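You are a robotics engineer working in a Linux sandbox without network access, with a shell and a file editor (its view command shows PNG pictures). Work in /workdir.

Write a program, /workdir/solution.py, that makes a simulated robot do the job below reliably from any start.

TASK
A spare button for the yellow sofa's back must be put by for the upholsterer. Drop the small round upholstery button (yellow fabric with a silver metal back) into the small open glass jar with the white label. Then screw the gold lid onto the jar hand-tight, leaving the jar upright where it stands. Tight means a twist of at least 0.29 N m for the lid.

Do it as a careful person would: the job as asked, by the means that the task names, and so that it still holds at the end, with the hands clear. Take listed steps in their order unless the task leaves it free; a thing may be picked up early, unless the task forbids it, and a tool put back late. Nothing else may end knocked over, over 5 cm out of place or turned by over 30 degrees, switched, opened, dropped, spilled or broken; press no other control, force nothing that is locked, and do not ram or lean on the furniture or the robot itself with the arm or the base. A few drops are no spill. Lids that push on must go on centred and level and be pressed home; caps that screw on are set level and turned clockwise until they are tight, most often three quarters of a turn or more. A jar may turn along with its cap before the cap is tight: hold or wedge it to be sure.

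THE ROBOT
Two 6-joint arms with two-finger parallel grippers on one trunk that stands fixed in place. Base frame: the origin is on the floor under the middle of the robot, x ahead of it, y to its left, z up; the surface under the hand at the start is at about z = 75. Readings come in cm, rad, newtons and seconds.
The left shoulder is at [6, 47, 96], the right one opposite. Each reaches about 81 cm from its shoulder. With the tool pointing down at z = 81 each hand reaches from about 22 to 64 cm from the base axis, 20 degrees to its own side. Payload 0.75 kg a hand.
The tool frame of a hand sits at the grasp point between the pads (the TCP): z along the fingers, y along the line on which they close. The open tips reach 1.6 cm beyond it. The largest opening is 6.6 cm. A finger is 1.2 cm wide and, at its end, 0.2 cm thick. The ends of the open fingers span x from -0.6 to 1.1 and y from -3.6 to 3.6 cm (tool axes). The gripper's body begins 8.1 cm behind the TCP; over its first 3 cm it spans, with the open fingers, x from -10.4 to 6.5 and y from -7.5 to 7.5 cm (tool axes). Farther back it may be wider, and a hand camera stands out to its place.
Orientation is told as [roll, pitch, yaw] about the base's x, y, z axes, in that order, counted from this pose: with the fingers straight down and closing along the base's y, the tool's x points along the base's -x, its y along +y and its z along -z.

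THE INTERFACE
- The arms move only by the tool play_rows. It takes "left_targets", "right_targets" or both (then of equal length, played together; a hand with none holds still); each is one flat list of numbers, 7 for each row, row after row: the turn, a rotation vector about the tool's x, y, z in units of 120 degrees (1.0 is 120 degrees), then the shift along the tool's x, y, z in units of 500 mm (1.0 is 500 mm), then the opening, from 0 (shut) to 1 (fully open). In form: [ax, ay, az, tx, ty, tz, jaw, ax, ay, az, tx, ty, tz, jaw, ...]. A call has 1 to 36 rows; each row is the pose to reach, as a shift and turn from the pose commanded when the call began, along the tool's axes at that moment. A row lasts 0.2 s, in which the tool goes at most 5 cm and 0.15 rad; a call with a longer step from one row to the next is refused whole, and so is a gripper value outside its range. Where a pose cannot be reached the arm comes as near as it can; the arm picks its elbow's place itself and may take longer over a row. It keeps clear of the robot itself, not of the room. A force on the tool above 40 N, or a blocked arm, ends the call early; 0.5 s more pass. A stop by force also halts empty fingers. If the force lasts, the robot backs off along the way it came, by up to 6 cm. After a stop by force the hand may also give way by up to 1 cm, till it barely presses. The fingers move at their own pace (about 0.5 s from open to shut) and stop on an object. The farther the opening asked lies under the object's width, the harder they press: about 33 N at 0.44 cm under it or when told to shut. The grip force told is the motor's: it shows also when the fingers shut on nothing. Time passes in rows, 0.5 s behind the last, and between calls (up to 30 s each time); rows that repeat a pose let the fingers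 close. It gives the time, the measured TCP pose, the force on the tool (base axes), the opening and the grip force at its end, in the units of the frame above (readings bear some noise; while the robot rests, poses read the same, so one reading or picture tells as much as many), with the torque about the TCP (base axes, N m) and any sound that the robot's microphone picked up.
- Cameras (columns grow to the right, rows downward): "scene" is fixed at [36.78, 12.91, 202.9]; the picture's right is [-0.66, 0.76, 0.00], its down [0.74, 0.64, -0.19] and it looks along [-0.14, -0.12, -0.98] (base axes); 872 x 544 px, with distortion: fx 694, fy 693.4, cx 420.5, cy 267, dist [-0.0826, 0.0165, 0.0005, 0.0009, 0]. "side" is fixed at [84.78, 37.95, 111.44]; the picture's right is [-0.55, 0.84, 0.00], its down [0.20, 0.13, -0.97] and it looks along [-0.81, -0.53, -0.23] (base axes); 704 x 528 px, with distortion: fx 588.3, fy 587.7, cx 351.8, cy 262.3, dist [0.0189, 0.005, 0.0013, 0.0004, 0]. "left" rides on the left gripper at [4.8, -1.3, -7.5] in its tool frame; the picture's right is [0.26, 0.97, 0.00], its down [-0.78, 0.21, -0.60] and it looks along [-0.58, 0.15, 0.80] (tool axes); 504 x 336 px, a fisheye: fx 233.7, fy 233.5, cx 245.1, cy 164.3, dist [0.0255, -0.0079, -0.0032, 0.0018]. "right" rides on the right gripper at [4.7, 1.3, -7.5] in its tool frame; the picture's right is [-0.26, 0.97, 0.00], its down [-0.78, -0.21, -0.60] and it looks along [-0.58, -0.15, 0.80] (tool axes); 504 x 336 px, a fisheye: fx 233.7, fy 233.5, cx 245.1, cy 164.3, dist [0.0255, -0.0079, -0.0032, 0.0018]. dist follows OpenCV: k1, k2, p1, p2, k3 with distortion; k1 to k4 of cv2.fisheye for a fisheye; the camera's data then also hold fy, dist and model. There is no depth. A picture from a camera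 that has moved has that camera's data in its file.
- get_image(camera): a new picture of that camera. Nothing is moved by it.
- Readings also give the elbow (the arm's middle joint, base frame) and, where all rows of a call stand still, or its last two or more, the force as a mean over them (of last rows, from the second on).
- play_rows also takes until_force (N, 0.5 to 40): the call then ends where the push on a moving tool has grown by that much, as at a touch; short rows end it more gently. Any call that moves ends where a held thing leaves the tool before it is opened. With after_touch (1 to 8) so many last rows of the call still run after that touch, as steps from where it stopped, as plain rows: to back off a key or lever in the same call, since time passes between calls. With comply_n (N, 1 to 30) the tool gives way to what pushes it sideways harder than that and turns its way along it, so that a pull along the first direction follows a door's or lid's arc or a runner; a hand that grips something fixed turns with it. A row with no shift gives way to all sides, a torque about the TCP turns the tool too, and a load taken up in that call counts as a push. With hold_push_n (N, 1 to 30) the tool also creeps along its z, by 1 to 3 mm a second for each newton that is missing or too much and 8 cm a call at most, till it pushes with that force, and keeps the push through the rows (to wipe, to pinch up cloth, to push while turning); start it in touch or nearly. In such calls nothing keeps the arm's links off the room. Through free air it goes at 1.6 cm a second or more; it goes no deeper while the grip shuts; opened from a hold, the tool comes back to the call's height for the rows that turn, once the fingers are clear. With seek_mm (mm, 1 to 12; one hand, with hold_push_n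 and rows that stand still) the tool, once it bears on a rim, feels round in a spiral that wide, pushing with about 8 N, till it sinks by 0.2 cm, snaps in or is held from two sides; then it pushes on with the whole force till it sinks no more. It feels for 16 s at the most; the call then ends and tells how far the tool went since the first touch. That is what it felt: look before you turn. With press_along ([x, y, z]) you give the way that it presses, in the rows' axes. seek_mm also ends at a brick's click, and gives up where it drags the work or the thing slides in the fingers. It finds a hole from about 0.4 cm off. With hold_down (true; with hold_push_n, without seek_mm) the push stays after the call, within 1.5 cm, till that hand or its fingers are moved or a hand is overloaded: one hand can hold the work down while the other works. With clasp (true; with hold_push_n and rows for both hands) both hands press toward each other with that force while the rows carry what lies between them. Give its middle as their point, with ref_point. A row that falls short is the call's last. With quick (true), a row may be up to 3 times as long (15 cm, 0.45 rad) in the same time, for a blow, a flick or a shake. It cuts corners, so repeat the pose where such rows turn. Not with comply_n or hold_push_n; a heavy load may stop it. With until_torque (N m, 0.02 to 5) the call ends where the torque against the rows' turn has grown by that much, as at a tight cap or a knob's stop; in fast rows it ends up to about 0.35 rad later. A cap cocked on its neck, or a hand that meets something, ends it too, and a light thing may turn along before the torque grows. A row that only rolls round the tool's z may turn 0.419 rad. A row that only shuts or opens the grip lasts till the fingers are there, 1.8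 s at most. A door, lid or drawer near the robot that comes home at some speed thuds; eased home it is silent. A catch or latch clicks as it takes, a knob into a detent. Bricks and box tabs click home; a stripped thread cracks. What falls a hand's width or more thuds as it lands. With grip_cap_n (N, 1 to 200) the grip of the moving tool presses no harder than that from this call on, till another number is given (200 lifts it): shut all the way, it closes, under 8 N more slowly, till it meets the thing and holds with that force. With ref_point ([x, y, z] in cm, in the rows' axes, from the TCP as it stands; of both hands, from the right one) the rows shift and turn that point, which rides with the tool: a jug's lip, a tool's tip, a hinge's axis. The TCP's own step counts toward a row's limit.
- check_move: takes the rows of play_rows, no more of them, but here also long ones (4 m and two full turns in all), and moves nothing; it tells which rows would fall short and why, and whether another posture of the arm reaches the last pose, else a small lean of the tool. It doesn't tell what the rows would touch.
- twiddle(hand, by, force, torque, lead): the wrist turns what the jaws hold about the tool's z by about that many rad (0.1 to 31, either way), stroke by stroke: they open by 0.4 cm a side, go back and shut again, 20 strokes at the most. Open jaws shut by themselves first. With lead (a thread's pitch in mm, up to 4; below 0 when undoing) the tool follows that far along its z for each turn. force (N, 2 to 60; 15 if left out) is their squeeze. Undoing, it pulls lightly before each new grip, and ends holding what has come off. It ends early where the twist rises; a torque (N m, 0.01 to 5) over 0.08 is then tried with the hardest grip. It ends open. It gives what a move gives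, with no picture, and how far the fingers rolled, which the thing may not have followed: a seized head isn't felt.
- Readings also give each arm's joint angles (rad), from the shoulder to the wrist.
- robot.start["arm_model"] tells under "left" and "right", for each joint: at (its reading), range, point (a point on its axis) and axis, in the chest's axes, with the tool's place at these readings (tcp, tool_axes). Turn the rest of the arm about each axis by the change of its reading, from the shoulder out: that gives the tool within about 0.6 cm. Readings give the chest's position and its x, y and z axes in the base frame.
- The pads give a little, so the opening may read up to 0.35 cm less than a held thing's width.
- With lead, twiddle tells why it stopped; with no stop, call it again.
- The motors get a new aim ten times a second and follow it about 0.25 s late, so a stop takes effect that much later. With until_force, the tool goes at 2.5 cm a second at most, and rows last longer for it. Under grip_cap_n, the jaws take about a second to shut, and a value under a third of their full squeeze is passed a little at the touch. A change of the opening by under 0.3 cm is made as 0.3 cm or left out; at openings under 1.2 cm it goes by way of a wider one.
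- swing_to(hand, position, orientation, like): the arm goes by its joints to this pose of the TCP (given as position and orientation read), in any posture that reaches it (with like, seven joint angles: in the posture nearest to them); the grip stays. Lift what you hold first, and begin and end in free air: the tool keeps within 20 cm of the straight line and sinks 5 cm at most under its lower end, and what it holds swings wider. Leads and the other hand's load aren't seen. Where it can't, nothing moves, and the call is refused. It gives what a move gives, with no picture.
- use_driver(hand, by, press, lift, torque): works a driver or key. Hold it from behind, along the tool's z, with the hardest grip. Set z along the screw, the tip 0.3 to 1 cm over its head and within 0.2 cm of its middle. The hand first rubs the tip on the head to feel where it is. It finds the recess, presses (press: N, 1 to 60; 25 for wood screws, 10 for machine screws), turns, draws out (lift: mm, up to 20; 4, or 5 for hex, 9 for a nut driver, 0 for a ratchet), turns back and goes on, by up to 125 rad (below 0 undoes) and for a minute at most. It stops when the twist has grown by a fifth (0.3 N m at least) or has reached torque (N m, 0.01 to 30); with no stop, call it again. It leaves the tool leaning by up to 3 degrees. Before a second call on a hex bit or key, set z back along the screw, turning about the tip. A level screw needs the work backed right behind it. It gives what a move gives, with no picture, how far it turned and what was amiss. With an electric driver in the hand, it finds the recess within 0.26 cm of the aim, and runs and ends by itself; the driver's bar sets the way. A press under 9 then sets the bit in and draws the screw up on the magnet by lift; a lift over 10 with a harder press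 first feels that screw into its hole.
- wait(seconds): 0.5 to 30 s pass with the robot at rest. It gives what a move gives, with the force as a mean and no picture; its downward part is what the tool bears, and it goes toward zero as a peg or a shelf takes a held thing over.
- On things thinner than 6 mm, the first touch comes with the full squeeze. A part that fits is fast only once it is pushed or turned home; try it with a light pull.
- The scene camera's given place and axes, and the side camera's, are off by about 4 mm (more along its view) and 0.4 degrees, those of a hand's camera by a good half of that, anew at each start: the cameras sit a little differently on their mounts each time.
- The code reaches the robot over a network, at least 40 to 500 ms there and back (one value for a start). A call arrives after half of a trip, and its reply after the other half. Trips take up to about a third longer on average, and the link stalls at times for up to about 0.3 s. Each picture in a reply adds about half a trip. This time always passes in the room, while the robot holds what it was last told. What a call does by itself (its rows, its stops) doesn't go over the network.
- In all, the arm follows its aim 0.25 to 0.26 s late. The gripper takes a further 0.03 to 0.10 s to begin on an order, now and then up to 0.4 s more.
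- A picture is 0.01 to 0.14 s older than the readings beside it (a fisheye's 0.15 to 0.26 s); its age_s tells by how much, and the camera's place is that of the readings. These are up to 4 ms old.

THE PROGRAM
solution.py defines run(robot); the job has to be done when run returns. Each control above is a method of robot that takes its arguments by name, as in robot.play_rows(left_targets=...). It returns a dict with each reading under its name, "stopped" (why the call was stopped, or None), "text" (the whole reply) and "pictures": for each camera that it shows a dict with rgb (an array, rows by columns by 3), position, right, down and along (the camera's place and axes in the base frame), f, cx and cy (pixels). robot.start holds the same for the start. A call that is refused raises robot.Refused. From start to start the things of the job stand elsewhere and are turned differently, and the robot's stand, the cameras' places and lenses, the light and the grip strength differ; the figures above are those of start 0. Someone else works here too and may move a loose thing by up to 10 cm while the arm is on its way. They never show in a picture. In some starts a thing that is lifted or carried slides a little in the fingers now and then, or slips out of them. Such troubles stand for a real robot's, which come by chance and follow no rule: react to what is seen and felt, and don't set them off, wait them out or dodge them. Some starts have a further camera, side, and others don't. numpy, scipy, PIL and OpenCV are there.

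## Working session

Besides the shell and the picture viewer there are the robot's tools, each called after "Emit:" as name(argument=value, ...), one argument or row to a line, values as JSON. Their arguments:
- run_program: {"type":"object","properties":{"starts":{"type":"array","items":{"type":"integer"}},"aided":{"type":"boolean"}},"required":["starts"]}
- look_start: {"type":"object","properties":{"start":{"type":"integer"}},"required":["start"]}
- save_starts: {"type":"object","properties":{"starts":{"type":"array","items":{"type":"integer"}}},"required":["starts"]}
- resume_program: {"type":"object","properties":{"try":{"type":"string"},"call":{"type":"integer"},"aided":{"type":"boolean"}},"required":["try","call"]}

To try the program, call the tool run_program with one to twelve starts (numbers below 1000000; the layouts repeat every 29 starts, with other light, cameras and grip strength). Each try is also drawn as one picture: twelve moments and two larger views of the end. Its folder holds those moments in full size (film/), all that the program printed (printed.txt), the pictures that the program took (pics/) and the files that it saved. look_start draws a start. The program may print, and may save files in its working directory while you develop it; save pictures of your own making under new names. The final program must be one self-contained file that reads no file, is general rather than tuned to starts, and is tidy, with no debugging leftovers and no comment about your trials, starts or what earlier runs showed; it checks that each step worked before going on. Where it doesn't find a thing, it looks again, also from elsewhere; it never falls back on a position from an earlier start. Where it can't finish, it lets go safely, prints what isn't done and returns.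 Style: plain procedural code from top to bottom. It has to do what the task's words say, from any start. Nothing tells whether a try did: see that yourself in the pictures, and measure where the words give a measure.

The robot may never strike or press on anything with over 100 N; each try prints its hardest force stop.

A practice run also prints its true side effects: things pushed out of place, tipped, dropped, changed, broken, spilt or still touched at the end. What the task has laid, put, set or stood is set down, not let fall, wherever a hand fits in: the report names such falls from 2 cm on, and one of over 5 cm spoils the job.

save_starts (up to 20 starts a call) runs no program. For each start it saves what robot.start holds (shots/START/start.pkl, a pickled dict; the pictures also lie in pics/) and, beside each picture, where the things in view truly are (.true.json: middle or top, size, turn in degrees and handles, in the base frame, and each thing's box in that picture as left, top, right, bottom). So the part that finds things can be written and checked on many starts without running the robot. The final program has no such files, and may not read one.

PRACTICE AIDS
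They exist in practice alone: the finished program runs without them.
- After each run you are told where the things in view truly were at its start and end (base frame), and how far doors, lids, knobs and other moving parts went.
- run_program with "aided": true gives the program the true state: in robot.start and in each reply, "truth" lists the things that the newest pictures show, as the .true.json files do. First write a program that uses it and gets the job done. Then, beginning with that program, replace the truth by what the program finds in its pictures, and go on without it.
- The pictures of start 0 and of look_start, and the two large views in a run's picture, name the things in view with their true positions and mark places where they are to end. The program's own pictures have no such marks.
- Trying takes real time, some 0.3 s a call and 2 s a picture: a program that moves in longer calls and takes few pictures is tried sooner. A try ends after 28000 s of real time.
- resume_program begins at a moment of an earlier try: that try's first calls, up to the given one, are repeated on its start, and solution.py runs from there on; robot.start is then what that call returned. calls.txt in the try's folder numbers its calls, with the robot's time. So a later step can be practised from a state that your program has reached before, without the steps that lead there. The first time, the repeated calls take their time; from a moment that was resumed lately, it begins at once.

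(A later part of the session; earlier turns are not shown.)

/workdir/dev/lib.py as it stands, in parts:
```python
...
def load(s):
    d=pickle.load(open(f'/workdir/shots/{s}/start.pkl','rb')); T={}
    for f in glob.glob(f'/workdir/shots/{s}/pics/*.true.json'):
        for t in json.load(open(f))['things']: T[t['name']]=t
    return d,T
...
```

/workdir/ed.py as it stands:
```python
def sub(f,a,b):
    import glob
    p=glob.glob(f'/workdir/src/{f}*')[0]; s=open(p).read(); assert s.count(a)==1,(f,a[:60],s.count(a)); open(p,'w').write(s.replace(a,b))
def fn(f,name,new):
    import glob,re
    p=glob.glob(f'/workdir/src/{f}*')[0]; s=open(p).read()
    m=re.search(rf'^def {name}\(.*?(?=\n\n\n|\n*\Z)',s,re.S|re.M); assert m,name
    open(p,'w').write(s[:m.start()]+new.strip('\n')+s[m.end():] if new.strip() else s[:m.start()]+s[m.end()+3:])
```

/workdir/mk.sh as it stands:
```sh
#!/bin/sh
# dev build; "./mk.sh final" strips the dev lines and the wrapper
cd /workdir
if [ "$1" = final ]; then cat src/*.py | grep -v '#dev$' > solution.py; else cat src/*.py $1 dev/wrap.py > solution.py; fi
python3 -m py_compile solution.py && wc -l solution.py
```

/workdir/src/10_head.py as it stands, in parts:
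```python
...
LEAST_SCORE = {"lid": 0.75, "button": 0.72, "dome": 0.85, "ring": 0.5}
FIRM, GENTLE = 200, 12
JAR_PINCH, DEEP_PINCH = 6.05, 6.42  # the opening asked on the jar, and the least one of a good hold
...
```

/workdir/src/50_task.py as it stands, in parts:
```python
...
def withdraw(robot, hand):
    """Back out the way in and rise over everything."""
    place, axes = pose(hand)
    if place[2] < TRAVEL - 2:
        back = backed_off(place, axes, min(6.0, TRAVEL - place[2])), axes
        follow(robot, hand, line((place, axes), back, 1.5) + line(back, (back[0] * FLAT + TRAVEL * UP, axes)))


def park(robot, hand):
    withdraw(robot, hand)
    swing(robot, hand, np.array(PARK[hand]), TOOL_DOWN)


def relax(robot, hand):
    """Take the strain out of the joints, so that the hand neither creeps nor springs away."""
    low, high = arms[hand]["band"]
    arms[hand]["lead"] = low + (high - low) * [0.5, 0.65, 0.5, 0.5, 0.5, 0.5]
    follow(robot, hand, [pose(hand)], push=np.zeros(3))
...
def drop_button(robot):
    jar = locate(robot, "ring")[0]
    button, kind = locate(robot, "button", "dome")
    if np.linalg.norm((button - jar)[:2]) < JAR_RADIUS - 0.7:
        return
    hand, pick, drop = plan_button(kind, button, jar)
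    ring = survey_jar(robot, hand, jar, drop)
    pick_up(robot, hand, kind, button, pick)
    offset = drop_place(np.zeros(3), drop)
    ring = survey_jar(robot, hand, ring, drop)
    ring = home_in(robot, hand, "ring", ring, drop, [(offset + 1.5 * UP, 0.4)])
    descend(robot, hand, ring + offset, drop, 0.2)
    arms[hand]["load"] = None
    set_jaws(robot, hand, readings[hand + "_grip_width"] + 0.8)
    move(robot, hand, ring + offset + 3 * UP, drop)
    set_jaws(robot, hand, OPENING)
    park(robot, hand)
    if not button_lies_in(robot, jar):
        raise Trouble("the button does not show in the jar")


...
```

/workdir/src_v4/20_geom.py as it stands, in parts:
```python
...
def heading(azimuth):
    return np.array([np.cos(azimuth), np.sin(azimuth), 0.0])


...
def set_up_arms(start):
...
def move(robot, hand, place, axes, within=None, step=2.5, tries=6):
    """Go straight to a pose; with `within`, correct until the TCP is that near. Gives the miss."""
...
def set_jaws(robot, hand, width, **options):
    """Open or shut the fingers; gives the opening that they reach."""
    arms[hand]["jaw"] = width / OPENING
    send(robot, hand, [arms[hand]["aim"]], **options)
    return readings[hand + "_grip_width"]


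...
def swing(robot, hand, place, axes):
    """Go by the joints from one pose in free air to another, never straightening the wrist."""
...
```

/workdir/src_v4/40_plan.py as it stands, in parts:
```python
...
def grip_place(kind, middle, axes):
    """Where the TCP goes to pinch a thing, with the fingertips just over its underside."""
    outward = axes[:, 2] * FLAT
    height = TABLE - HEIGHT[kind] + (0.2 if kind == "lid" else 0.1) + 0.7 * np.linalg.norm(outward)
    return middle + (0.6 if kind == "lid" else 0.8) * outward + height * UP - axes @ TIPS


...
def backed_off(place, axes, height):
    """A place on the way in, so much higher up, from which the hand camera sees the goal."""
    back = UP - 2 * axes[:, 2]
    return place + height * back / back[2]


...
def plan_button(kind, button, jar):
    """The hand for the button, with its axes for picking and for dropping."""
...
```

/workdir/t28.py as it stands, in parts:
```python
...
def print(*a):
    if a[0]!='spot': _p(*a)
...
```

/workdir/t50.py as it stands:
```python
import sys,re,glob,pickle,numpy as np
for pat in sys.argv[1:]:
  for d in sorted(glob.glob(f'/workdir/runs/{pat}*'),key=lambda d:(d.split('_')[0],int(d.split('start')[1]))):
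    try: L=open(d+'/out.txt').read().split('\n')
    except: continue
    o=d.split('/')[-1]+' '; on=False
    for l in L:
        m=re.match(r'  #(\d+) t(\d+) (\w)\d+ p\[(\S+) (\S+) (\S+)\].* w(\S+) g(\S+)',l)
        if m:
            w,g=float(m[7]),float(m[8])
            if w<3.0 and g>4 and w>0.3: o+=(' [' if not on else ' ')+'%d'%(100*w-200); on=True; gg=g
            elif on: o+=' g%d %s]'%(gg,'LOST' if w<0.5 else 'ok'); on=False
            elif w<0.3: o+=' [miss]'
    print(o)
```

Emit:
resume_program(
  try="028_start44",
  call=215,
  aided=true,
)

```text
start 44: the program ran to its end; ended at 283 s after 3 calls; force stops 0; side effects: none; picture: runs/031_start44/film.png
truly, at the start (base frame, cm): upholstery button middle [37.4, 5.6, 75.8], turned 82.0 degrees; button jar middle [46.0, 1.9, 79.6], turned 76.0 degrees; lid middle [40.0, -12.0, 75.7], turned -90.0 degrees; spare sofa leg middle [65.0, -6.0, 87.9], turned -86.0 degrees
truly, at the end (base frame, cm): upholstery button middle [45.2, 1.4, 76.2], turned 35.0 degrees; button jar middle [45.8, 1.3, 79.6], turned 65.0 degrees; lid middle [45.8, 1.3, 83.9], turned 71.0 degrees; fabric swatch middle [64.6, 12.9, 75.1], its own corners [[58.4, 19.8, 75.2], [57.8, 6.8, 75.1], [70.7, 6.1, 75.1], [71.3, 19.1, 75.1]], 100% lying open; spare sofa leg middle [65.0, -6.0, 87.9], turned -86.0 degrees; spare corner block middle [65.0, -6.0, 76.9], turned -86.0 degrees; fabric swatch middle [64.6, 28.9, 75.1], its own corners [[57.9, 35.3, 75.1], [58.3, 22.4, 75.1], [71.2, 22.6, 75.1], [70.8, 35.5, 75.1]], 100% lying open; scrubbing brush middle [79.0, 30.3, 79.2], turned -94.0 degrees; pressing board middle [67.8, -33.0, 75.7], turned -90.0 degrees; fabric swatch middle [64.6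, 44.9, 75.1], its own corners [[58.6, 52.0, 75.1], [57.6, 39.1, 75.1], [70.5, 37.9, 75.1], [71.5, 50.8, 75.2]], 100% lying open; armrest cover middle [68.0, -33.4, 76.5], its own corners [[55.6, -17.7, 76.5], [55.7, -47.1, 76.5], [78.4, -48.1, 76.9], [78.4, -18.9, 76.6]], 100% lying open; dial middle [90.0, 18.0, 79.8], turned to 0.0 degrees (shut 0.0, open 355.0); kitchen timer middle [90.0, 18.0, 76.7], turned -90.0 degrees
truly, parts that move: dial turns from 0 (shut) to 355 (open) degrees: 0 at the start, 0 to 0 on the way, 0 at the end
lid {'name': 'lid', 'centre': [45.8, 1.3, 83.9], 'size': [5.8, 5.7, 1.5], 'yaw': 71.0, 'tilt': 0, 'foot_top_z': [83.2, 84.7]}
button jar {'name': 'button jar', 'centre': [45.8, 1.3, 79.6], 'size': [6.8, 6.8, 9.3], 'yaw': 65.0, 'tilt': 0, 'foot_top_z': [75.0, 84.3]}
```

Emit:
resume_program(
  try="028_start43",
  call=138,
  aided=true,
)

```text
start 43: the program ran to its end; ended at 209 s after 3 calls; force stops 0; side effects: button jar is still touched; button jar/cap is still touched; picture: runs/032_start43/film.png
truly, at the start (base frame, cm): upholstery button middle [34.9, 18.0, 75.8], turned 96.0 degrees; button jar middle [40.7, 4.7, 79.6], turned -109.0 degrees; lid middle [35.0, -12.0, 75.7], turned -90.0 degrees; spare sofa leg middle [60.0, -6.0, 87.9], turned -86.0 degrees; spare corner block middle [60.0, -6.0, 76.9], turned -86.0 degrees; fabric swatch middle [59.6, 12.9, 75.1], its own corners [[53.4, 19.8, 75.2], [52.8, 6.8, 75.1], [65.7, 6.1, 75.1], [66.3, 19.1, 75.1]], 100% lying open
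truly, at the end (base frame, cm): upholstery button middle [39.7, 4.0, 76.3], turned 55.0 degrees; button jar middle [40.2, 4.4, 79.7], turned -116.0 degrees; lid middle [40.2, 4.4, 84.2], turned -14.0 degrees; fabric swatch middle [59.6, 12.9, 75.1], its own corners [[53.4, 19.8, 75.2], [52.8, 6.8, 75.1], [65.7, 6.1, 75.1], [66.3, 19.1, 75.1]], 100% lying open; spare sofa leg middle [60.0, -6.0, 87.9], turned -86.0 degrees; spare corner block middle [60.0, -6.0, 76.9], turned -86.0 degrees; fabric swatch middle [59.6, 28.9, 75.1], its own corners [[52.9, 35.3, 75.1], [53.3, 22.4, 75.1], [66.2, 22.6, 75.1], [65.8, 35.5, 75.1]], 100% lying open; scrubbing brush middle [74.0, 30.3, 79.2], turned -94.0 degrees; pressing board middle [62.8, -33.0, 75.7], turned -90.0 degrees
truly, parts that move: dial turns from 0 (shut) to 355 (open) degrees: 0 at the start, 0 to 0 on the way, 0 at the end
lid {'name': 'lid', 'centre': [40.2, 4.4, 84.2], 'size': [5.8, 5.7, 1.5], 'yaw': -14.0, 'tilt': 0, 'foot_top_z': [83.4, 85.0]}
button jar {'name': 'button jar', 'centre': [40.2, 4.4, 79.7], 'size': [6.8, 6.8, 9.3], 'yaw': -116.0, 'tilt': 0, 'foot_top_z': [75.0, 84.3]}
```

```bash
cd /workdir && cat > solution.py <<'E'
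def run(robot):
    for k in range(8):
        r=robot.wait(seconds=0.7)
        p=robot.get_image(camera='left')
        print(r['t'],r['left_grip_width'],r['left_gripper_force'],[(t['centre'],t['tilt']) for t in p['truth'] if t['name']=='upholstery button'])
E
```

```text
(no output)
```

Emit:
resume_program(
  try="028_start45",
  call=27,
  aided=true,
)

```text
start 45: the program ran to its end; ended at 70 s after 16 calls; force stops 0; side effects: button is still touched; picture: runs/033_start45/film.png
truly, at the start (base frame, cm): upholstery button middle [37.7, 26.0, 75.8], turned -97.0 degrees; button jar middle [41.3, 8.6, 79.6], turned 37.0 degrees; lid middle [30.0, -7.0, 75.7], turned -90.0 degrees; spare sofa leg middle [55.0, -1.0, 87.9], turned -86.0 degrees; spare corner block middle [55.0, -1.0, 76.9], turned -86.0 degrees; fabric swatch middle [54.6, 17.9, 75.1], its own corners [[48.4, 24.7, 75.2], [47.8, 11.8, 75.1], [60.7, 11.1, 75.1], [61.3, 24.1, 75.1]], 100% lying open
truly, at the end (base frame, cm): upholstery button middle [37.5, 26.1, 92.1], turned -97.0 degrees; button jar middle [41.3, 8.6, 79.6], turned 37.0 degrees; fabric swatch middle [54.6, 33.9, 75.1], its own corners [[47.9, 40.3, 75.1], [48.3, 27.4, 75.1], [61.2, 27.6, 75.1], [60.8, 40.5, 75.1]], 100% lying open; fabric swatch middle [54.6, 17.9, 75.1], its own corners [[48.4, 24.7, 75.2], [47.8, 11.8, 75.1], [60.7, 11.1, 75.1], [61.3, 24.1, 75.1]], 100% lying open; spare sofa leg middle [55.0, -1.0, 87.9], turned -86.0 degrees; fabric swatch middle [54.6, 49.9, 75.1], its own corners [[48.6, 57.0, 75.1], [47.6, 44.0, 75.1], [60.5, 42.9, 75.1], [61.5, 55.8, 75.2]], 100% lying open; scrubbing brush middle [69.0, 35.3, 79.2], turned -94.0 degrees; spare corner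 block middle [55.0, -1.0, 76.9], turned -86.0 degrees; lid middle [30.0, -7.0, 75.7], turned -90.0 degrees; iron heat dial middle [57.0, -63.5, 83.5], turned to 0.0 degrees (shut 0.0, open 270.0); armrest cover middle [58.0, -28.4, 76.5], its own corners [[45.6, -12.7, 76.5], [45.7, -42.1, 76.5], [68.4, -43.1, 76.9], [68.4, -13.9, 76.6]], 100% lying open; pressing board middle [57.8, -28.0, 75.7], turned -90.0 degrees; iron middle [57.0, -62.0, 83.2], turned -90.0 degrees; sticky lint roll middle [66.3, 55.0, 77.6], turned to -0.0 degrees (shut 0.0, open 360.0); silicone iron rest middle [57.0, -62.0, 75.3], turned -90.0 degrees
truly, parts that move: iron heat dial turns from 0 (shut) to 270 (open) degrees: 0 at the start, 0 to 0 on the way, 0 at the end; dial turns from 0 (shut) to 355 (open) degrees: 0 at the start, 0 to 0 on the way, 0 at the end; sticky lint roll turns from 0 (shut) to 360 (open) degrees: -0 at the start, -0 to -0 on the way, -0 at the end
52.2 2.33 9.4 [([37.4, 26.2, 91.8], 2)]
54.6 2.33 9.9 [([37.5, 26.2, 91.9], 2)]
57.0 2.33 9.1 [([37.5, 26.2, 91.9], 2)]
59.5 2.33 9.8 [([37.5, 26.1, 92.0], 2)]
61.9 2.33 9.8 [([37.5, 26.1, 92.0], 2)]
64.3 2.33 10.0 [([37.5, 26.1, 92.1], 2)]
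66.7 2.33 9.6 [([37.5, 26.1, 92.1], 2)]
69.1 2.33 9.8 [([37.5, 26.1, 92.1], 2)]
```

```bash
cd /workdir && python3 - <<'E'
import pickle,numpy as np
L=pickle.load(open('runs/028_start45/log.pkl','rb'))
kw=L[28][1]; print(np.array(kw['left_targets']).reshape(-1,7).round(3))
open('solution.py','w').write('''
import numpy as np
from scipy.spatial.transform import Rotation as R
rows=np.array(%r).reshape(-1,7)
def run(robot):
    rows0=np.vstack([np.zeros(7),rows])
    for a,b in zip(rows0,rows0[1:]):
        Ra,Rb=R.from_rotvec(a[:3]*2.0944),R.from_rotvec(b[:3]*2.0944)
        d=np.r_[(Ra.inv()*Rb).as_rotvec()/2.0944,Ra.inv().apply(b[3:6]-a[3:6]),0]
        r=robot.play_rows(left_targets=[float(v) for k in range(1,9) for v in d*k/8])
        p=robot.get_image(camera='left')
        print(r['t'],r['left_position'],r['left_grip_width'],r['left_gripper_force'],[(t['centre'],t['tilt']) for t in p['truth'] if t['name']=='upholstery button'])
'''%kw['left_targets'])
E
```

```text
[[ 0.     0.015  0.021 -0.04  -0.03   0.022  0.   ]
 [ 0.001  0.014  0.038 -0.08  -0.061  0.021  0.   ]
 [ 0.001  0.013  0.055 -0.118 -0.095  0.023  0.   ]
 [ 0.002  0.012  0.073 -0.153 -0.132  0.026  0.   ]
 [ 0.002  0.011  0.09  -0.183 -0.17   0.03   0.   ]
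 [ 0.003  0.011  0.107 -0.21  -0.211  0.036  0.   ]
 [ 0.003  0.01   0.124 -0.233 -0.253  0.044  0.   ]]
```

Emit:
resume_program(
  try="028_start45",
  call=27,
  aided=true,
)

```text
start 45: the program ran to its end; ended at 76 s after 14 calls; force stops 0; side effects: none; picture: runs/034_start45/film.png
truly, at the start (base frame, cm): upholstery button middle [37.7, 26.0, 75.8], turned -97.0 degrees; button jar middle [41.3, 8.6, 79.6], turned 37.0 degrees; lid middle [30.0, -7.0, 75.7], turned -90.0 degrees; spare sofa leg middle [55.0, -1.0, 87.9], turned -86.0 degrees; spare corner block middle [55.0, -1.0, 76.9], turned -86.0 degrees; fabric swatch middle [54.6, 17.9, 75.1], its own corners [[48.4, 24.7, 75.2], [47.8, 11.8, 75.1], [60.7, 11.1, 75.1], [61.3, 24.1, 75.1]], 100% lying open
truly, at the end (base frame, cm): upholstery button middle [38.8, 22.1, 75.6], turned 8.0 degrees; button jar middle [41.3, 8.6, 79.6], turned 37.0 degrees; spare sofa leg middle [55.0, -1.0, 87.9], turned -86.0 degrees; fabric swatch middle [54.6, 17.9, 75.1], its own corners [[48.4, 24.7, 75.2], [47.8, 11.8, 75.1], [60.7, 11.1, 75.1], [61.3, 24.1, 75.1]], 100% lying open; spare corner block middle [55.0, -1.0, 76.9], turned -86.0 degrees; lid middle [30.0, -7.0, 75.7], turned -90.0 degrees; fabric swatch middle [54.6, 33.9, 75.1], its own corners [[47.9, 40.3, 75.1], [48.3, 27.4, 75.1], [61.2, 27.6, 75.1], [60.8, 40.5, 75.1]], 100% lying open; iron heat dial middle [57.0, -63.5, 83.5], turned to 0.0 degrees (shut 0.0, open 270.0); scrubbing brush middle [69.0, 35.3, 79.2], turned -94.0 degrees; armrest cover middle [58.0, -28.4, 76.5], its own corners [[45.6, -12.7, 76.5], [45.7, -42.1, 76.5], [68.4, -43.1, 76.9], [68.4, -13.9, 76.6]], 100% lying open;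 pressing board middle [57.8, -28.0, 75.7], turned -90.0 degrees; iron middle [57.0, -62.0, 83.2], turned -90.0 degrees; dial middle [80.0, 23.0, 79.8], turned to 0.0 degrees (shut 0.0, open 355.0); silicone iron rest middle [57.0, -62.0, 75.3], turned -90.0 degrees; kitchen timer middle [80.0, 23.0, 76.7], turned -90.0 degrees
truly, parts that move: iron heat dial turns from 0 (shut) to 270 (open) degrees: 0 at the start, 0 to 0 on the way, 0 at the end; sticky lint roll turns from 0 (shut) to 360 (open) degrees: -0 at the start, -0 to -0 on the way, -0 at the end; dial turns from 0 (shut) to 355 (open) degrees: 0 at the start, 0 to 0 on the way, 0 at the end
53.1 [38.7, 23.65, 92.67] 2.33 9.8 [([38.4, 23.8, 91.8], 2)]
57.3 [39.61, 21.23, 92.87] 2.33 9.8 [([39.4, 21.5, 92.0], 2)]
60.6 [40.33, 18.85, 92.95] 2.33 9.8 [([40.1, 19.1, 92.1], 2)]
64.2 [40.86, 16.46, 92.98] 2.33 9.7 [([40.6, 16.6, 92.2], 2)]
67.7 [41.07, 13.82, 92.75] 2.26 10.1 [([40.9, 14.1, 91.9], 16)]
71.4 [41.22, 11.9, 92.6] 0.0 0.2 [([38.8, 22.1, 75.6], 145)]
74.7 [41.15, 9.79, 92.75] 0.0 11.4 [([38.8, 22.1, 75.6], 145)]
```

```bash
cd /workdir && sed -i 's/^    rows0=np.vstack/    robot.play_rows(left_targets=[0.0]*7,grip_cap_n=22)\n    rows0=np.vstack/' solution.py
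```

```text
(no output)
```

Emit:
resume_program(
  try="028_start45",
  call=27,
  aided=true,
)

```text
start 45: the program ran to its end; ended at 75 s after 15 calls; force stops 0; side effects: button is still touched; picture: runs/035_start45/film.png
truly, at the start (base frame, cm): upholstery button middle [37.7, 26.0, 75.8], turned -97.0 degrees; button jar middle [41.3, 8.6, 79.6], turned 37.0 degrees; lid middle [30.0, -7.0, 75.7], turned -90.0 degrees; spare sofa leg middle [55.0, -1.0, 87.9], turned -86.0 degrees; spare corner block middle [55.0, -1.0, 76.9], turned -86.0 degrees; fabric swatch middle [54.6, 17.9, 75.1], its own corners [[48.4, 24.7, 75.2], [47.8, 11.8, 75.1], [60.7, 11.1, 75.1], [61.3, 24.1, 75.1]], 100% lying open
truly, at the end (base frame, cm): upholstery button middle [40.9, 9.3, 91.5], turned -112.0 degrees; button jar middle [41.3, 8.6, 79.6], turned 37.0 degrees; spare sofa leg middle [55.0, -1.0, 87.9], turned -86.0 degrees; spare corner block middle [55.0, -1.0, 76.9], turned -86.0 degrees; fabric swatch middle [54.6, 17.9, 75.1], its own corners [[48.4, 24.7, 75.2], [47.8, 11.8, 75.1], [60.7, 11.1, 75.1], [61.3, 24.1, 75.1]], 100% lying open; lid middle [30.0, -7.0, 75.7], turned -90.0 degrees; fabric swatch middle [54.6, 33.9, 75.1], its own corners [[47.9, 40.3, 75.1], [48.3, 27.4, 75.1], [61.2, 27.6, 75.1], [60.8, 40.5, 75.1]], 100% lying open; iron heat dial middle [57.0, -63.5, 83.5], turned to 0.0 degrees (shut 0.0, open 270.0); scrubbing brush middle [69.0, 35.3, 79.2], turned -94.0 degrees; armrest cover middle [58.0, -28.4, 76.5], its own corners [[45.6, -12.7, 76.5], [45.7, -42.1, 76.5], [68.4, -43.1, 76.9], [68.4, -13.9, 76.6]], 100% lying open; pressing board middle [57.8, -28.0, 75.7], turned -90.0 degrees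; iron middle [57.0, -62.0, 83.2], turned -90.0 degrees; dial middle [80.0, 23.0, 79.8], turned to 0.0 degrees (shut 0.0, open 355.0); silicone iron rest middle [57.0, -62.0, 75.3], turned -90.0 degrees; kitchen timer middle [80.0, 23.0, 76.7], turned -90.0 degrees
truly, parts that move: iron heat dial turns from 0 (shut) to 270 (open) degrees: 0 at the start, 0 to 0 on the way, 0 at the end; sticky lint roll turns from 0 (shut) to 360 (open) degrees: -0 at the start, -0 to -0 on the way, -0 at the end; dial turns from 0 (shut) to 355 (open) degrees: 0 at the start, 0 to 0 on the way, 0 at the end
54.3 [38.72, 23.76, 92.71] 2.14 18.7 [([38.4, 24.0, 91.9], 2)]
57.6 [39.55, 21.35, 92.82] 2.14 18.2 [([39.3, 21.5, 92.0], 2)]
61.0 [40.3, 18.86, 93.0] 2.14 18.6 [([40.1, 19.1, 92.2], 2)]
64.3 [40.84, 16.39, 92.89] 2.14 19.0 [([40.6, 16.6, 92.1], 2)]
67.6 [41.07, 13.95, 92.68] 2.14 19.1 [([40.9, 14.2, 91.9], 2)]
71.0 [41.28, 11.51, 92.61] 2.14 19.2 [([41.1, 11.7, 91.8], 2)]
74.3 [41.12, 9.06, 92.27] 2.14 18.5 [([40.9, 9.3, 91.5], 2)]
```

```bash
cd /workdir && python3 - <<'E'
from ed import *
fn('50','park','''
def park(robot, hand):
    """Let go and move aside. The jaws open fully only up high, as they may stand in the jar's mouth."""
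    if arms[hand]["jaw"] < 1:
        set_jaws(robot, hand, min(OPENING, readings[hand + "_grip_width"] + 0.9))
    withdraw(robot, hand)
    arms[hand]["jaw"] = 1.0
    swing(robot, hand, np.array(PARK[hand]), TOOL_DOWN)
''')
sub('50','''    set_jaws(robot, hand, readings[hand + "_grip_width"] + 0.8)
    move(robot, hand, ring + offset + 3 * UP, drop)
    set_jaws(robot, hand, OPENING)
    park(robot, hand)''','''    park(robot, hand)''')
sub('50','''        set_jaws(robot, hand, OPENING)
        park(robot, hand)


def run''','''        park(robot, hand)


def run''')
E
cat > dev/e20.py <<'E'
GENTLE=20
def close_jar(robot): pass
E
./mk.sh dev/e20.py; grep -v lag runs/027_start25/out.txt | sed -n 40,66p | cut -c1-200
```

```text
1006 solution.py
spot ring [39.99 -0.15 82.84] d [-0.01  0.03  0.03] tilt [ 1.42 -0.86] seen 0.60 agree 0.32
  #30 t55 l4 p[39.22 -0.44 88.2] F[-11.8 16.5 0.1] T[-0.33 -0.12 0.03] w2.32 g10 u[39.1 -0.9 86.8]y99.0t1 j[39.3 -1.3 79.6]y64.0t0 l[35.0 -12.0 75.7]y-90.0t0
  #31 pic left
spot ring [40.01 -0.15 82.84] d [ 0.02  0.   -0.  ] tilt [ 1.49 -1.73] seen 0.73 agree 0.40
  #32 t58 l4 p[39.12 -0.54 87.22] F[2.3 -2.2 5.7] T[0.22 0.26 -0.02] w2.32 g10 u[39.0 -1.0 85.8]y100.0t1 j[39.3 -1.3 79.6]y64.0t0 l[35.0 -12.0 75.7]y-90.0t0
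  #33 t59 l3 p[39.34 -0.45 86.75] F[2.1 -3.2 5.0] T[0.32 0.14 -0.02] w2.32 g10 u[39.2 -0.9 85.4]y100.0t1 j[39.3 -1.3 79.6]y64.0t0 l[35.0 -12.0 75.7]y-90.0t0
  #34 t61 l3 p[39.27 -0.41 86.5] F[7.4 -9.5 0.8] T[0.1 0.19 0.0] w2.32 g11 u[39.1 -0.9 85.1]y100.0t1 j[39.3 -1.3 79.6]y64.0t0 l[35.0 -12.0 75.7]y-90.0t0
  #35 t62 l1 p[39.29 -0.41 86.5] F[7.2 -9.0 -1.3] T[0.22 0.25 -0.01] w3.13 g0 u[39.2 -0.8 76.2]y100.0t0 j[39.3 -1.3 79.6]y64.0t0 l[35.0 -12.0 75.7]y-90.0t0 heard: thud
  #36 t64 l4 p[39.13 -0.59 89.24] F[-0.1 -0.1 -8.2] T[-0.22 -0.21 0.01] w3.13 g0 
  #37 t65 l1 p[39.12 -0.61 89.41] F[0.2 1.6 -8.3] T[-0.27 -0.12 0.01] w6.59 g0 
  #38 t67 l4 p[38.44 0.27 92.52] F[11.4 -15.4 -3.4] T[-0.3 -0.1 0.02] w6.59 g0 
  #39 t71 l18 p[29.37 40.63 103.54] F[11.6 -3.1 4.1] T[0.03 -0.3 -0.03] w6.59 g0 
  #40 pic scene
in jar 0.6369078 1.0
  #41 t73 l1 p[29.24 40.72 103.5] F[11.6 -2.9 3.0] T[0.07 -0.14 -0.03] w6.59 g0 
  #42 t74 l1 p[29.56 40.74 103.32] F[-9.1 4.0 -7.9] T[-0.11 -0.21 0.02] w6.59 g0 
  #43 t75 r1 p[29.72 -42.25 103.25] F[1.5 0.2 0.0] T[0.0 0.0 -0.04] w6.59 g0 
  #44 t76 r1 p[29.81 -42.05 102.91] F[-10.8 -3.6 -8.4] T[0.16 -0.3 0.01] w6.59 g0 
  #45 pic scene
locate ring scene [39.5 -1.  82.8] 0.94709563
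  #46 pic scene
locate lid scene [ 35.5  -11.75  75.75] 1.0
  #47 t84 l22 p[41.7 2.91 93.4] F[-16.0 12.1 0.9] T[0.17 0.11 -0.27] w6.59 g0 
  #48 t86 l4 p[41.75 2.88 89.79] F[2.6 -0.8 5.5] T[0.17 0.11 -0.3] w6.59 g0 
  #49 pic left
spot ring [40.45 -0.02 82.87] d [-0.05 -0.02  0.07] tilt [0.28 0.89] seen 1.00 agree 0.61
offset left [ 0.   -0.02  0.32 -4.76  0.76 -1.72] res [0.02 0.51 0.04]
```

Emit:
run_program(
  starts=[42,43,45,47,24],
  aided=true,
)

```text
start 42: the program ran to its end; ended at 118 s after 71 calls; force stops 0; side effects: none; picture: runs/036_start42/film.png
truly, at the start (base frame, cm): upholstery button middle [47.2, 19.6, 75.8], turned 139.0 degrees; button jar middle [44.4, -8.2, 79.6], turned 11.0 degrees; lid middle [35.0, -12.0, 75.7], turned -90.0 degrees; spare sofa leg middle [60.0, -6.0, 87.9], turned -86.0 degrees; fabric swatch middle [59.6, 12.9, 75.1], its own corners [[53.4, 19.8, 75.2], [52.8, 6.8, 75.1], [65.7, 6.1, 75.1], [66.3, 19.1, 75.1]], 100% lying open; spare corner block middle [60.0, -6.0, 76.9], turned -86.0 degrees; fabric swatch middle [59.6, 28.9, 75.1], its own corners [[52.9, 35.3, 75.1], [53.3, 22.4, 75.1], [66.2, 22.6, 75.1], [65.8, 35.5, 75.1]], 100% lying open
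truly, at the end (base frame, cm): upholstery button middle [43.9, -7.6, 76.2], turned -126.0 degrees; button jar middle [44.4, -8.2, 79.6], turned 11.0 degrees; lid middle [35.0, -12.0, 75.7], turned -90.0 degrees; fabric swatch middle [59.6, 44.9, 75.1], its own corners [[53.6, 52.0, 75.1], [52.6, 39.1, 75.1], [65.5, 37.9, 75.1], [66.5, 50.8, 75.2]], 100% lying open; fabric swatch middle [59.6, 28.9, 75.1], its own corners [[52.9, 35.3, 75.1], [53.3, 22.4, 75.1], [66.2, 22.6, 75.1], [65.8, 35.5, 75.1]], 100% lying open; armrest cover middle [63.0, -33.4, 76.5], its own corners [[50.6, -17.7, 76.5], [50.7, -47.1, 76.5], [73.4, -48.1, 76.9], [73.4, -18.9, 76.6]], 100% lying open; pressing board middle [62.8, -33.0, 75.7], turned -90.0 degrees
truly, parts that move: sticky lint roll turns from 0 (shut) to 360 (open) degrees: -0 at the start, -0 to -0 on the way, -0 at the end
!Trouble: the button is not in the fingers

start 43: the program ran to its end; ended at 59 s after 39 calls; force stops 0; side effects: none; picture: runs/036_start43/film.png
truly, at the start (base frame, cm): upholstery button middle [34.9, 18.0, 75.8], turned 96.0 degrees; button jar middle [40.7, 4.7, 79.6], turned -109.0 degrees; lid middle [35.0, -12.0, 75.7], turned -90.0 degrees; spare sofa leg middle [60.0, -6.0, 87.9], turned -86.0 degrees; spare corner block middle [60.0, -6.0, 76.9], turned -86.0 degrees; fabric swatch middle [59.6, 12.9, 75.1], its own corners [[53.4, 19.8, 75.2], [52.8, 6.8, 75.1], [65.7, 6.1, 75.1], [66.3, 19.1, 75.1]], 100% lying open
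truly, at the end (base frame, cm): upholstery button middle [39.5, 3.7, 76.2], turned 137.0 degrees; button jar middle [40.7, 4.7, 79.6], turned -109.0 degrees; lid middle [35.0, -12.0, 75.7], turned -90.0 degrees; fabric swatch middle [59.6, 44.9, 75.1], its own corners [[53.6, 52.0, 75.1], [52.6, 39.1, 75.1], [65.5, 37.9, 75.1], [66.5, 50.8, 75.2]], 100% lying open; fabric swatch middle [59.6, 28.9, 75.1], its own corners [[52.9, 35.3, 75.1], [53.3, 22.4, 75.1], [66.2, 22.6, 75.1], [65.8, 35.5, 75.1]], 100% lying open; armrest cover middle [63.0, -33.4, 76.5], its own corners [[50.6, -17.7, 76.5], [50.7, -47.1, 76.5], [73.4, -48.1, 76.9], [73.4, -18.9, 76.6]], 100% lying open; pressing board middle [62.8, -33.0, 75.7], turned -90.0 degrees

start 45: the program ran to its end; ended at 76 s after 40 calls; force stops 0; side effects: none; picture: runs/036_start45/film.png
truly, at the start (base frame, cm): upholstery button middle [37.7, 26.0, 75.8], turned -97.0 degrees; button jar middle [41.3, 8.6, 79.6], turned 37.0 degrees; lid middle [30.0, -7.0, 75.7], turned -90.0 degrees; spare sofa leg middle [55.0, -1.0, 87.9], turned -86.0 degrees; spare corner block middle [55.0, -1.0, 76.9], turned -86.0 degrees; fabric swatch middle [54.6, 17.9, 75.1], its own corners [[48.4, 24.7, 75.2], [47.8, 11.8, 75.1], [60.7, 11.1, 75.1], [61.3, 24.1, 75.1]], 100% lying open
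truly, at the end (base frame, cm): upholstery button middle [41.1, 8.6, 76.2], turned -111.0 degrees; button jar middle [41.3, 8.6, 79.6], turned 37.0 degrees; fabric swatch middle [54.6, 49.9, 75.1], its own corners [[48.6, 57.0, 75.1], [47.6, 44.0, 75.1], [60.5, 42.9, 75.1], [61.5, 55.8, 75.2]], 100% lying open; fabric swatch middle [54.6, 33.9, 75.1], its own corners [[47.9, 40.3, 75.1], [48.3, 27.4, 75.1], [61.2, 27.6, 75.1], [60.8, 40.5, 75.1]], 100% lying open; iron heat dial middle [57.0, -63.5, 83.5], turned to 0.0 degrees (shut 0.0, open 270.0); armrest cover middle [58.0, -28.4, 76.5], its own corners [[45.6, -12.7, 76.5], [45.7, -42.1, 76.5], [68.4, -43.1, 76.9], [68.4, -13.9, 76.6]], 100% lying open; pressing board middle [57.8, -28.0, 75.7], turned -90.0 degrees; iron middle [57.0, -62.0, 83.2], turned -90.0 degrees; silicone iron rest middle [57.0, -62.0, 75.3], turned -90.0 degrees; lid middle [30.0, -7.0, 75.7], turned -90.0 degrees; fabric swatch middle [54.6, 17.9, 75.1], its own corners [[48.4, 24.7, 75.2], [47.8, 11.8, 75.1], [60.7, 11.1, 75.1], [61.3, 24.1, 75.1]], 100% lying open
truly, parts that move: iron heat dial turns from 0 (shut) to 270 (open) degrees: 0 at the start, 0 to 0 on the way, 0 at the end; dial turns from 0 (shut) to 355 (open) degrees: 0 at the start, 0 to 0 on the way, 0 at the end; sticky lint roll turns from 0 (shut) to 360 (open) degrees: -0 at the start, -0 to -0 on the way, -0 at the end

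start 47: the program ran to its end; ended at 69 s after 44 calls; force stops 0; side effects: none; picture: runs/036_start47/film.png
truly, at the start (base frame, cm): upholstery button middle [46.1, 6.6, 75.8], turned -144.0 degrees; button jar middle [40.8, -5.1, 79.6], turned -124.0 degrees; lid middle [35.0, -17.0, 75.7], turned -90.0 degrees; spare sofa leg middle [60.0, -11.0, 87.9], turned -86.0 degrees; spare corner block middle [60.0, -11.0, 76.9], turned -86.0 degrees; fabric swatch middle [59.6, 7.9, 75.1], its own corners [[53.4, 14.8, 75.2], [52.8, 1.8, 75.1], [65.7, 1.1, 75.1], [66.3, 14.1, 75.1]], 100% lying open
truly, at the end (base frame, cm): upholstery button middle [40.4, -4.9, 76.2], turned -115.0 degrees; button jar middle [40.8, -5.1, 79.6], turned -124.0 degrees; lid middle [35.0, -17.0, 75.7], turned -90.0 degrees; fabric swatch middle [59.6, 39.9, 75.1], its own corners [[53.6, 47.0, 75.1], [52.6, 34.1, 75.1], [65.5, 32.9, 75.1], [66.5, 45.8, 75.2]], 100% lying open; armrest cover middle [63.0, -38.4, 76.5], its own corners [[50.6, -22.7, 76.5], [50.7, -52.1, 76.5], [73.4, -53.1, 76.9], [73.4, -23.9, 76.6]], 100% lying open; fabric swatch middle [59.6, 55.9, 75.1], its own corners [[52.8, 62.2, 75.1], [53.4, 49.3, 75.1], [66.3, 49.7, 75.1], [65.7, 62.6, 75.1]], 100% lying open; pressing board middle [62.8, -38.0, 75.7], turned -90.0 degrees; fabric swatch middle [59.6, 23.9, 75.1], its own corners [[52.9, 30.3, 75.1], [53.3, 17.4, 75.1], [66.2, 17.6, 75.1], [65.8, 30.5, 75.1]], 100% lying open
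truly, parts that move: dial turns from 0 (shut) to 355 (open) degrees: 0 at the start, 0 to 0 on the way, 0 at the end; sticky lint roll turns from 0 (shut) to 360 (open) degrees: -0 at the start, -0 to -0 on the way, -0 at the end

start 24: the program ran to its end; ended at 85 s after 53 calls; force stops 0; side effects: none; picture: runs/036_start24/film.png
truly, at the start (base frame, cm): upholstery button middle [29.6, 9.1, 75.8], turned 44.0 degrees; button jar middle [28.8, -3.3, 79.6], turned -125.0 degrees; lid middle [35.0, -17.0, 75.7], turned -90.0 degrees; spare sofa leg middle [60.0, -11.0, 87.9], turned -86.0 degrees; spare corner block middle [60.0, -11.0, 76.9], turned -86.0 degrees; fabric swatch middle [59.6, 7.9, 75.1], its own corners [[53.4, 14.8, 75.2], [52.8, 1.8, 75.1], [65.7, 1.1, 75.1], [66.3, 14.1, 75.1]], 100% lying open; fabric swatch middle [59.6, 23.9, 75.1], its own corners [[52.9, 30.3, 75.1], [53.3, 17.4, 75.1], [66.2, 17.6, 75.1], [65.8, 30.5, 75.1]], 100% lying open; armrest cover middle [63.0, -38.4, 76.5], its own corners [[50.6, -22.7, 76.5], [50.7, -52.1, 76.5], [73.4, -53.1, 76.9], [73.4, -23.9, 76.6]], 100% lying open; pressing board middle [62.8, -38.0, 75.7], turned -90.0 degrees; sewing drawer middle [47.0, 19.7, 63.7], slid to 0.0 (shut 0.0, open 32.0)
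truly, at the end (base frame, cm): upholstery button middle [28.8, -3.1, 76.2], turned 81.0 degrees; button jar middle [28.8, -3.3, 79.6], turned -125.0 degrees; lid middle [35.0, -17.0, 75.7], turned -90.0 degrees; fabric swatch middle [59.6, 39.9, 75.1], its own corners [[53.6, 47.0, 75.1], [52.6, 34.1, 75.1], [65.5, 32.9, 75.1], [66.5, 45.8, 75.2]], 100% lying open; armrest cover middle [63.0, -38.4, 76.5], its own corners [[50.6, -22.7, 76.5], [50.7, -52.1, 76.5], [73.4, -53.1, 76.9], [73.4, -23.9, 76.6]], 100% lying open; pressing board middle [62.8, -38.0, 75.7], turned -90.0 degrees; fabric swatch middle [59.6, 55.9, 75.1], its own corners [[52.8, 62.2, 75.1], [53.4, 49.3, 75.1], [66.3, 49.7, 75.1], [65.7, 62.6, 75.1]], 100% lying open; fabric swatch middle [59.6, 23.9, 75.1], its own corners [[52.9, 30.3, 75.1], [53.3, 17.4, 75.1], [66.2, 17.6, 75.1], [65.8, 30.5, 75.1]], 100% lying open
truly, parts that move: sewing drawer slides from 0 (shut) to 320 (open) mm: 0 at the start, 0 to 0 on the way, 0 at the end; linen drawer slides from 0 (shut) to 320 (open) mm: 0 at the start, 0 to 0 on the way, 0 at the end
!Trouble: the button is not where it was seen
```

```bash
cd /workdir && python3 t50.py 036; grep -v lag runs/036_start42/out.txt | grep -B8 -A2 'held thing' | cut -c1-140; for s in 43 45 47 24; do echo $s; grep -E ' w[12]\.[0-9]+ g[12]' runs/036_start$s/out.txt | sed -E 's/.* (w[0-9.]+) g[0-9]+ *(u[^j]*)?.*/\1 \2/' | tr '\n' ';'; echo; done
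```

```text
036_start24  [31 15 15 15 15 15 15 15 15 g19 ok]
036_start42  [21 16 13 13 g18 LOST] [31 16 16 16 16 16 16 16 16 g17 ok]
036_start43  [6 6 -59 -58 -58 -58 -58 -58 g21 ok]
036_start45  [17 14 14 14 14 14 14 14 14 g18 ok]
036_start47  [21 11 11 11 11 11 11 11 g18 ok]
  #23 pic left
spot button [47.37 18.66 75.99] d [ 0.15 -0.13 -0.06] tilt [-3.06  4.89] seen 0.84 agree 0.00
  #24 t40 l3 p[46.44 19.08 77.08] F[-5.5 2.7 5.4] T[-0.21 0.02 -0.21] w4.4 g0 
touch -0.018529433452798116 [-0.09  0.13 -0.33]
  #25 t42 l1 p[46.57 19.14 77.07] F[-4.3 1.2 3.6] T[-0.3 0.06 -0.1] w2.21 g17 u[47.2 19.5 76.0]y138.0t5 j[44.4 -8.2 79.6]y11.0t0 l[35.0 -12.
  #26 t44 l5 p[46.53 19.39 78.72] F[8.6 -5.5 -10.3] T[-0.26 0.09 -0.1] w2.16 g19 u[47.2 19.7 77.7]y138.0t6 j[44.4 -8.2 79.6]y11.0t0 l[35.0 -
  #27 t46 l8 p[45.13 22.5 92.08] F[-2.0 -1.1 -8.2] T[0.04 -0.19 0.2] w2.13 g18 u[45.9 22.5 91.6]y138.0t6 j[44.4 -8.2 79.6]y11.0t0 l[35.0 -12
  #28 t49 l11 p[42.01 -2.49 92.09] F[-9.3 12.9 1.7] T[0.17 0.27 -0.12] w2.13 g18 u[42.6 -3.2 91.8]y131.0t6 j[44.4 -8.2 79.6]y11.0t0 l[35.0 -
  #29 t50 l4 p[42.08 -2.65 91.6] F[-3.2 2.8 -0.5] T[-0.11 -0.24 0.14] w0.0 g26 u[41.2 -1.2 75.8]y-151.0t0 j[44.4 -8.2 79.6]y11.0t0 l[35.0 -1
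!Trouble: the button is not in the fingers
  #30 t52 l1 p[42.05 -2.65 91.59] F[-3.2 2.6 -0.2] T[-0.12 -0.22 0.11] w1.01 g0 
43
w2.07 u[34.7 18.0 76.1]y95.0t14 ;w2.07 u[34.7 17.9 78.3]y95.0t14 ;w1.41 u[35.2 19.2 90.4]y93.0t57 ;w1.42 u[39.5 6.6 90.4]y132.0t57 ;w1.42 u[39.3 6.4 88.6]y132.0t57 ;w1.42 u[40.5 4.7 86.3]y132.0t58 ;w1.42 u[40.6 4.9 85.1]y131.0t57 ;w1.42 u[40.5 4.8 84.6]y132.0t58 ;
45
w2.17 u[37.8 25.9 75.8]y-97.0t0 ;w2.14 u[37.7 26.0 78.0]y-97.0t0 ;w2.14 u[37.4 26.2 91.3]y-97.0t0 ;w2.14 u[40.8 9.4 91.3]y-111.0t0 ;w2.14 u[40.9 9.1 90.0]y-111.0t1 ;w2.14 u[41.3 8.5 87.4]y-111.0t1 ;w2.14 u[41.5 8.7 86.5]y-111.0t1 ;w2.14 u[41.2 8.6 85.9]y-111.0t1 ;w2.14 u[41.1 8.6 85.5]y-111.0t1 ;
47
w2.21 u[45.8 6.6 75.9]y-145.0t10 ;w2.11 u[45.6 6.7 77.8]y-144.0t11 ;w2.11 u[45.7 9.3 91.4]y-145.0t11 ;w2.11 u[38.4 -1.5 91.6]y-112.0t11 ;w2.11 u[38.3 -1.5 88.4]y-111.0t11 ;w2.11 u[40.4 -4.8 86.6]y-112.0t11 ;w2.11 u[40.5 -4.8 85.7]y-111.0t11 ;w2.11 u[40.5 -4.8 85.3]y-111.0t11 ;
24
w2.31 u[33.7 4.0 75.9]y43.0t5 ;w2.15 u[33.7 4.2 77.6]y43.0t4 ;w2.15 u[33.8 5.3 91.4]y43.0t4 ;w2.15 u[27.8 -1.1 91.5]y80.0t5 ;w2.15 u[27.8 -1.2 89.6]y80.0t4 ;w2.15 u[29.0 -3.1 87.1]y79.0t5 ;w2.15 u[28.9 -3.3 86.2]y80.0t4 ;w2.15 u[28.9 -3.1 85.6]y80.0t5 ;w2.15 u[28.9 -3.1 85.2]y80.0t5 ;
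```

```bash
cd /workdir && sed -i 's/^FIRM, GENTLE = 200, 12/FIRM, GENTLE = 200, 16/' src/10_head.py && ./mk.sh && cat dev/lib.py | head -30; cat > t51.py <<'E'
import pickle,numpy as np,sys
from multiprocessing import Pool
import solution as S
np.set_printoptions(suppress=True,precision=1,linewidth=200)
st=pickle.load(open('shots/0/start.pkl','rb')); S.set_up_arms(st)
def dense(w):
    P=[]
    for z in np.linspace(1.6,-8.1,25):
        x0=np.interp(-z,[-1.6,1.4,4.5,8.5],[-.12,-1.11,-2.4,-3]);x1=np.interp(-z,[-1.6,1.4,4.5,8.5],[.91,1.44,2.9,3.4]);t=np.interp(-z,[-1.6,1.4,4.5,8.5],[.2,1.6,3.2,4.2])
        P+=[[x,s*(w/2+y),z] for x in np.linspace(x0,x1,4) for y in np.linspace(0,t,3) for s in(-1,1)]
    P+=[[x,y,-8.5] for x in np.linspace(-3,3.4,5) for y in np.linspace(-7.5,7.5,11)]+[[x,y,-8] for x in(4,5,6.5) for y in(-2,0,2)]+[[x,y,-10] for x in np.linspace(-11,-3,9) for y in(-2,0,2)]
    return np.array(P)
P=np.vstack([dense(2.2),dense(4.4)])
def clear(pts,c,r,top): return np.maximum(np.linalg.norm((pts-c)[:,:2],axis=1)-r,pts[:,2]-top).min()
def f(a):
    jar,az,d=a; jar=np.array([*jar,82.8]); b=jar*S.FLAT+d*S.heading(az*S.DEG)+75.5*S.UP
    h,pick,drop=S.plan_button('button',b,jar,*([np.array([35,-40,75.75])] if len(sys.argv)>1 else [])); g=S.grip_place('button',b,pick)
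    c=min(clear(p+P@pick.T,jar,3.4,84.3) for p in (g,g+1.7*S.UP))
    c2=min(clear(S.backed_off(g,pick,k)+dense(6.6)@pick.T,jar,3.4,84.3) for k in(3,6))
    c3=min(clear(S.backed_off(g,pick,6)+k*S.UP+dense(6.6)@pick.T,jar,3.4,84.3) for k in range(8))
    return '%d:%s%d %.1f/%.1f'%(az,h[0],np.degrees(np.arccos(-pick[2,2])),c,min(c2,c3))
with Pool(8) as p:
  for jar in((30,-3),(41,5),(48,-10)):
    for d in(4.6,6):
        print(jar,d,' | '.join(p.map(f,[(jar,az,d) for az in range(0,360,30)])))
E
time python3 t51.py
```

```text
1004 solution.py
import glob,pickle,json,time,sys
for _f in sorted(glob.glob('/workdir/src/*.py')): exec(open(_f).read(),globals())
np.set_printoptions(suppress=True,linewidth=200,precision=2)
def load(s):
    d=pickle.load(open(f'/workdir/shots/{s}/start.pkl','rb')); T={}
    for f in glob.glob(f'/workdir/shots/{s}/pics/*.true.json'):
        for t in json.load(open(f))['things']: T[t['name']]=t
    return d,T
def old_views(run):
    L=pickle.load(open(f'/workdir/runs/{run}/log.pkl','rb')); set_up_arms(L[0][1]); out=[];T={}
    for t,r in L:
        T.update({x['name']:x for x in r['truth']})
        if t.startswith('pic'):
            readings.update(r['S']); n=t.split()[1]; v=make_view(n,r['pictures'][n]); v['name']=n; v['tag']=t; v['T']=dict(T); v['tcp']=read_pose(n) if n in HANDS else None; out.append(v)
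    return out
def views(run):
    L=pickle.load(open(f'/workdir/runs/{run}/log.pkl','rb')); set_up_arms(L[0][2]); out={};T={}
    for i,(name,kw,r,rd,ar) in enumerate(L):
        T.update({x['name']:x for x in r.get('truth',[])})
        if name=='get_image':
            readings.update(rd); n=kw['camera']
            for h in ar: arms[h].update(ar[h])
            v=make_view(n,r['pictures'][n]); v['name']=n; v['T']=dict(T); v['tcp']=pose(n) if n in HANDS else None; v['rd']=rd; v['ar']=ar; out[i]=v
    return out
def draw(v,items,K=3,size=420):
    im=cv2.resize(u8(v),None,fx=K,fy=K,interpolation=cv2.INTER_CUBIC); U=[]
    for e,m,a in items:
        p=edge_points(v,e,np.array(m,float)[None],a,8)[0]; u=np.stack(project(v,p),-1)[0]; U.append(u)
        for x in u: cv2.circle(im,tuple(int(round(t)) for t in (x+.5)*K-.5),1,(255,0,0),-1)
    U=np.vstack(U)*K; c=(U.min(0)+U.max(0))/2; w=(U.max(0)-U.min(0)).max()*1.25
(30, -3) 4.6 0:r15 -0.3/0.6 | 30:l34 0.1/1.9 | 60:l34 0.5/2.6 | 90:l45 0.4/2.9 | 120:r4 -1.4/-0.4 | 150:r4 -1.2/0.3 | 180:r4 -1.4/-0.5 | 210:r4 -1.1/0.4 | 240:r4 -1.0/0.6 | 270:r45 0.4/2.9 | 300:r34 0.4/2.5 | 330:r35 0.4/2.4
(30, -3) 6 0:r34 0.8/2.0 | 30:l24 1.6/2.6 | 60:l24 1.9/3.5 | 90:l25 1.6/2.7 | 120:l24 0.8/1.6 | 150:r4 -0.4/0.1 | 180:r4 0.1/1.1 | 210:r4 0.0/1.0 | 240:r4 0.2/1.5 | 270:r24 1.6/2.9 | 300:r24 1.8/3.3 | 330:r24 1.8/3.3
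(41, 5) 4.6 0:l45 -2.4/-0.2 | 30:l45 -0.3/1.5 | 60:l34 0.5/2.6 | 90:l34 0.4/2.5 | 120:l45 0.3/2.8 | 150:l45 0.3/2.6 | 180:l35 0.3/2.3 | 210:r34 0.4/2.5 | 240:r24 0.5/2.1 | 270:r35 0.3/2.3 | 300:r45 0.3/2.6 | 330:l45 -2.6/-0.4
(41, 5) 6 0:l15 -2.4/-1.6 | 30:l34 0.9/2.2 | 60:l24 1.6/2.7 | 90:l24 1.9/3.5 | 120:l24 1.5/2.5 | 150:l24 1.8/3.1 | 180:l24 1.7/3.0 | 210:r24 1.6/2.8 | 240:r25 1.7/3.0 | 270:r24 1.8/3.2 | 300:r34 1.2/2.6 | 330:r45 0.2/1.1
(48, -10) 4.6 0:r45 -2.8/-0.6 | 30:r45 -2.7/-0.5 | 60:r45 -2.5/-0.3 | 90:l45 0.2/2.6 | 120:l45 0.2/2.6 | 150:r34 0.5/2.6 | 180:r34 0.5/2.6 | 210:r25 0.5/2.2 | 240:r45 0.2/2.5 | 270:r34 0.3/2.3 | 300:r34 0.3/2.2 | 330:r45 -0.7/1.1
(48, -10) 6 0:r15 -2.2/-1.3 | 30:r15 -2.3/-1.5 | 60:l45 0.5/2.0 | 90:l45 1.6/3.7 | 120:l45 1.2/3.0 | 150:r24 1.5/2.6 | 180:r24 1.9/3.5 | 210:r24 1.5/2.6 | 240:r24 1.7/3.1 | 270:r24 1.7/3.1 | 300:r24 1.7/3.0 | 330:r45 0.6/2.1
real	0m54.890s
user	1m47.357s
sys	0m0.147s
```

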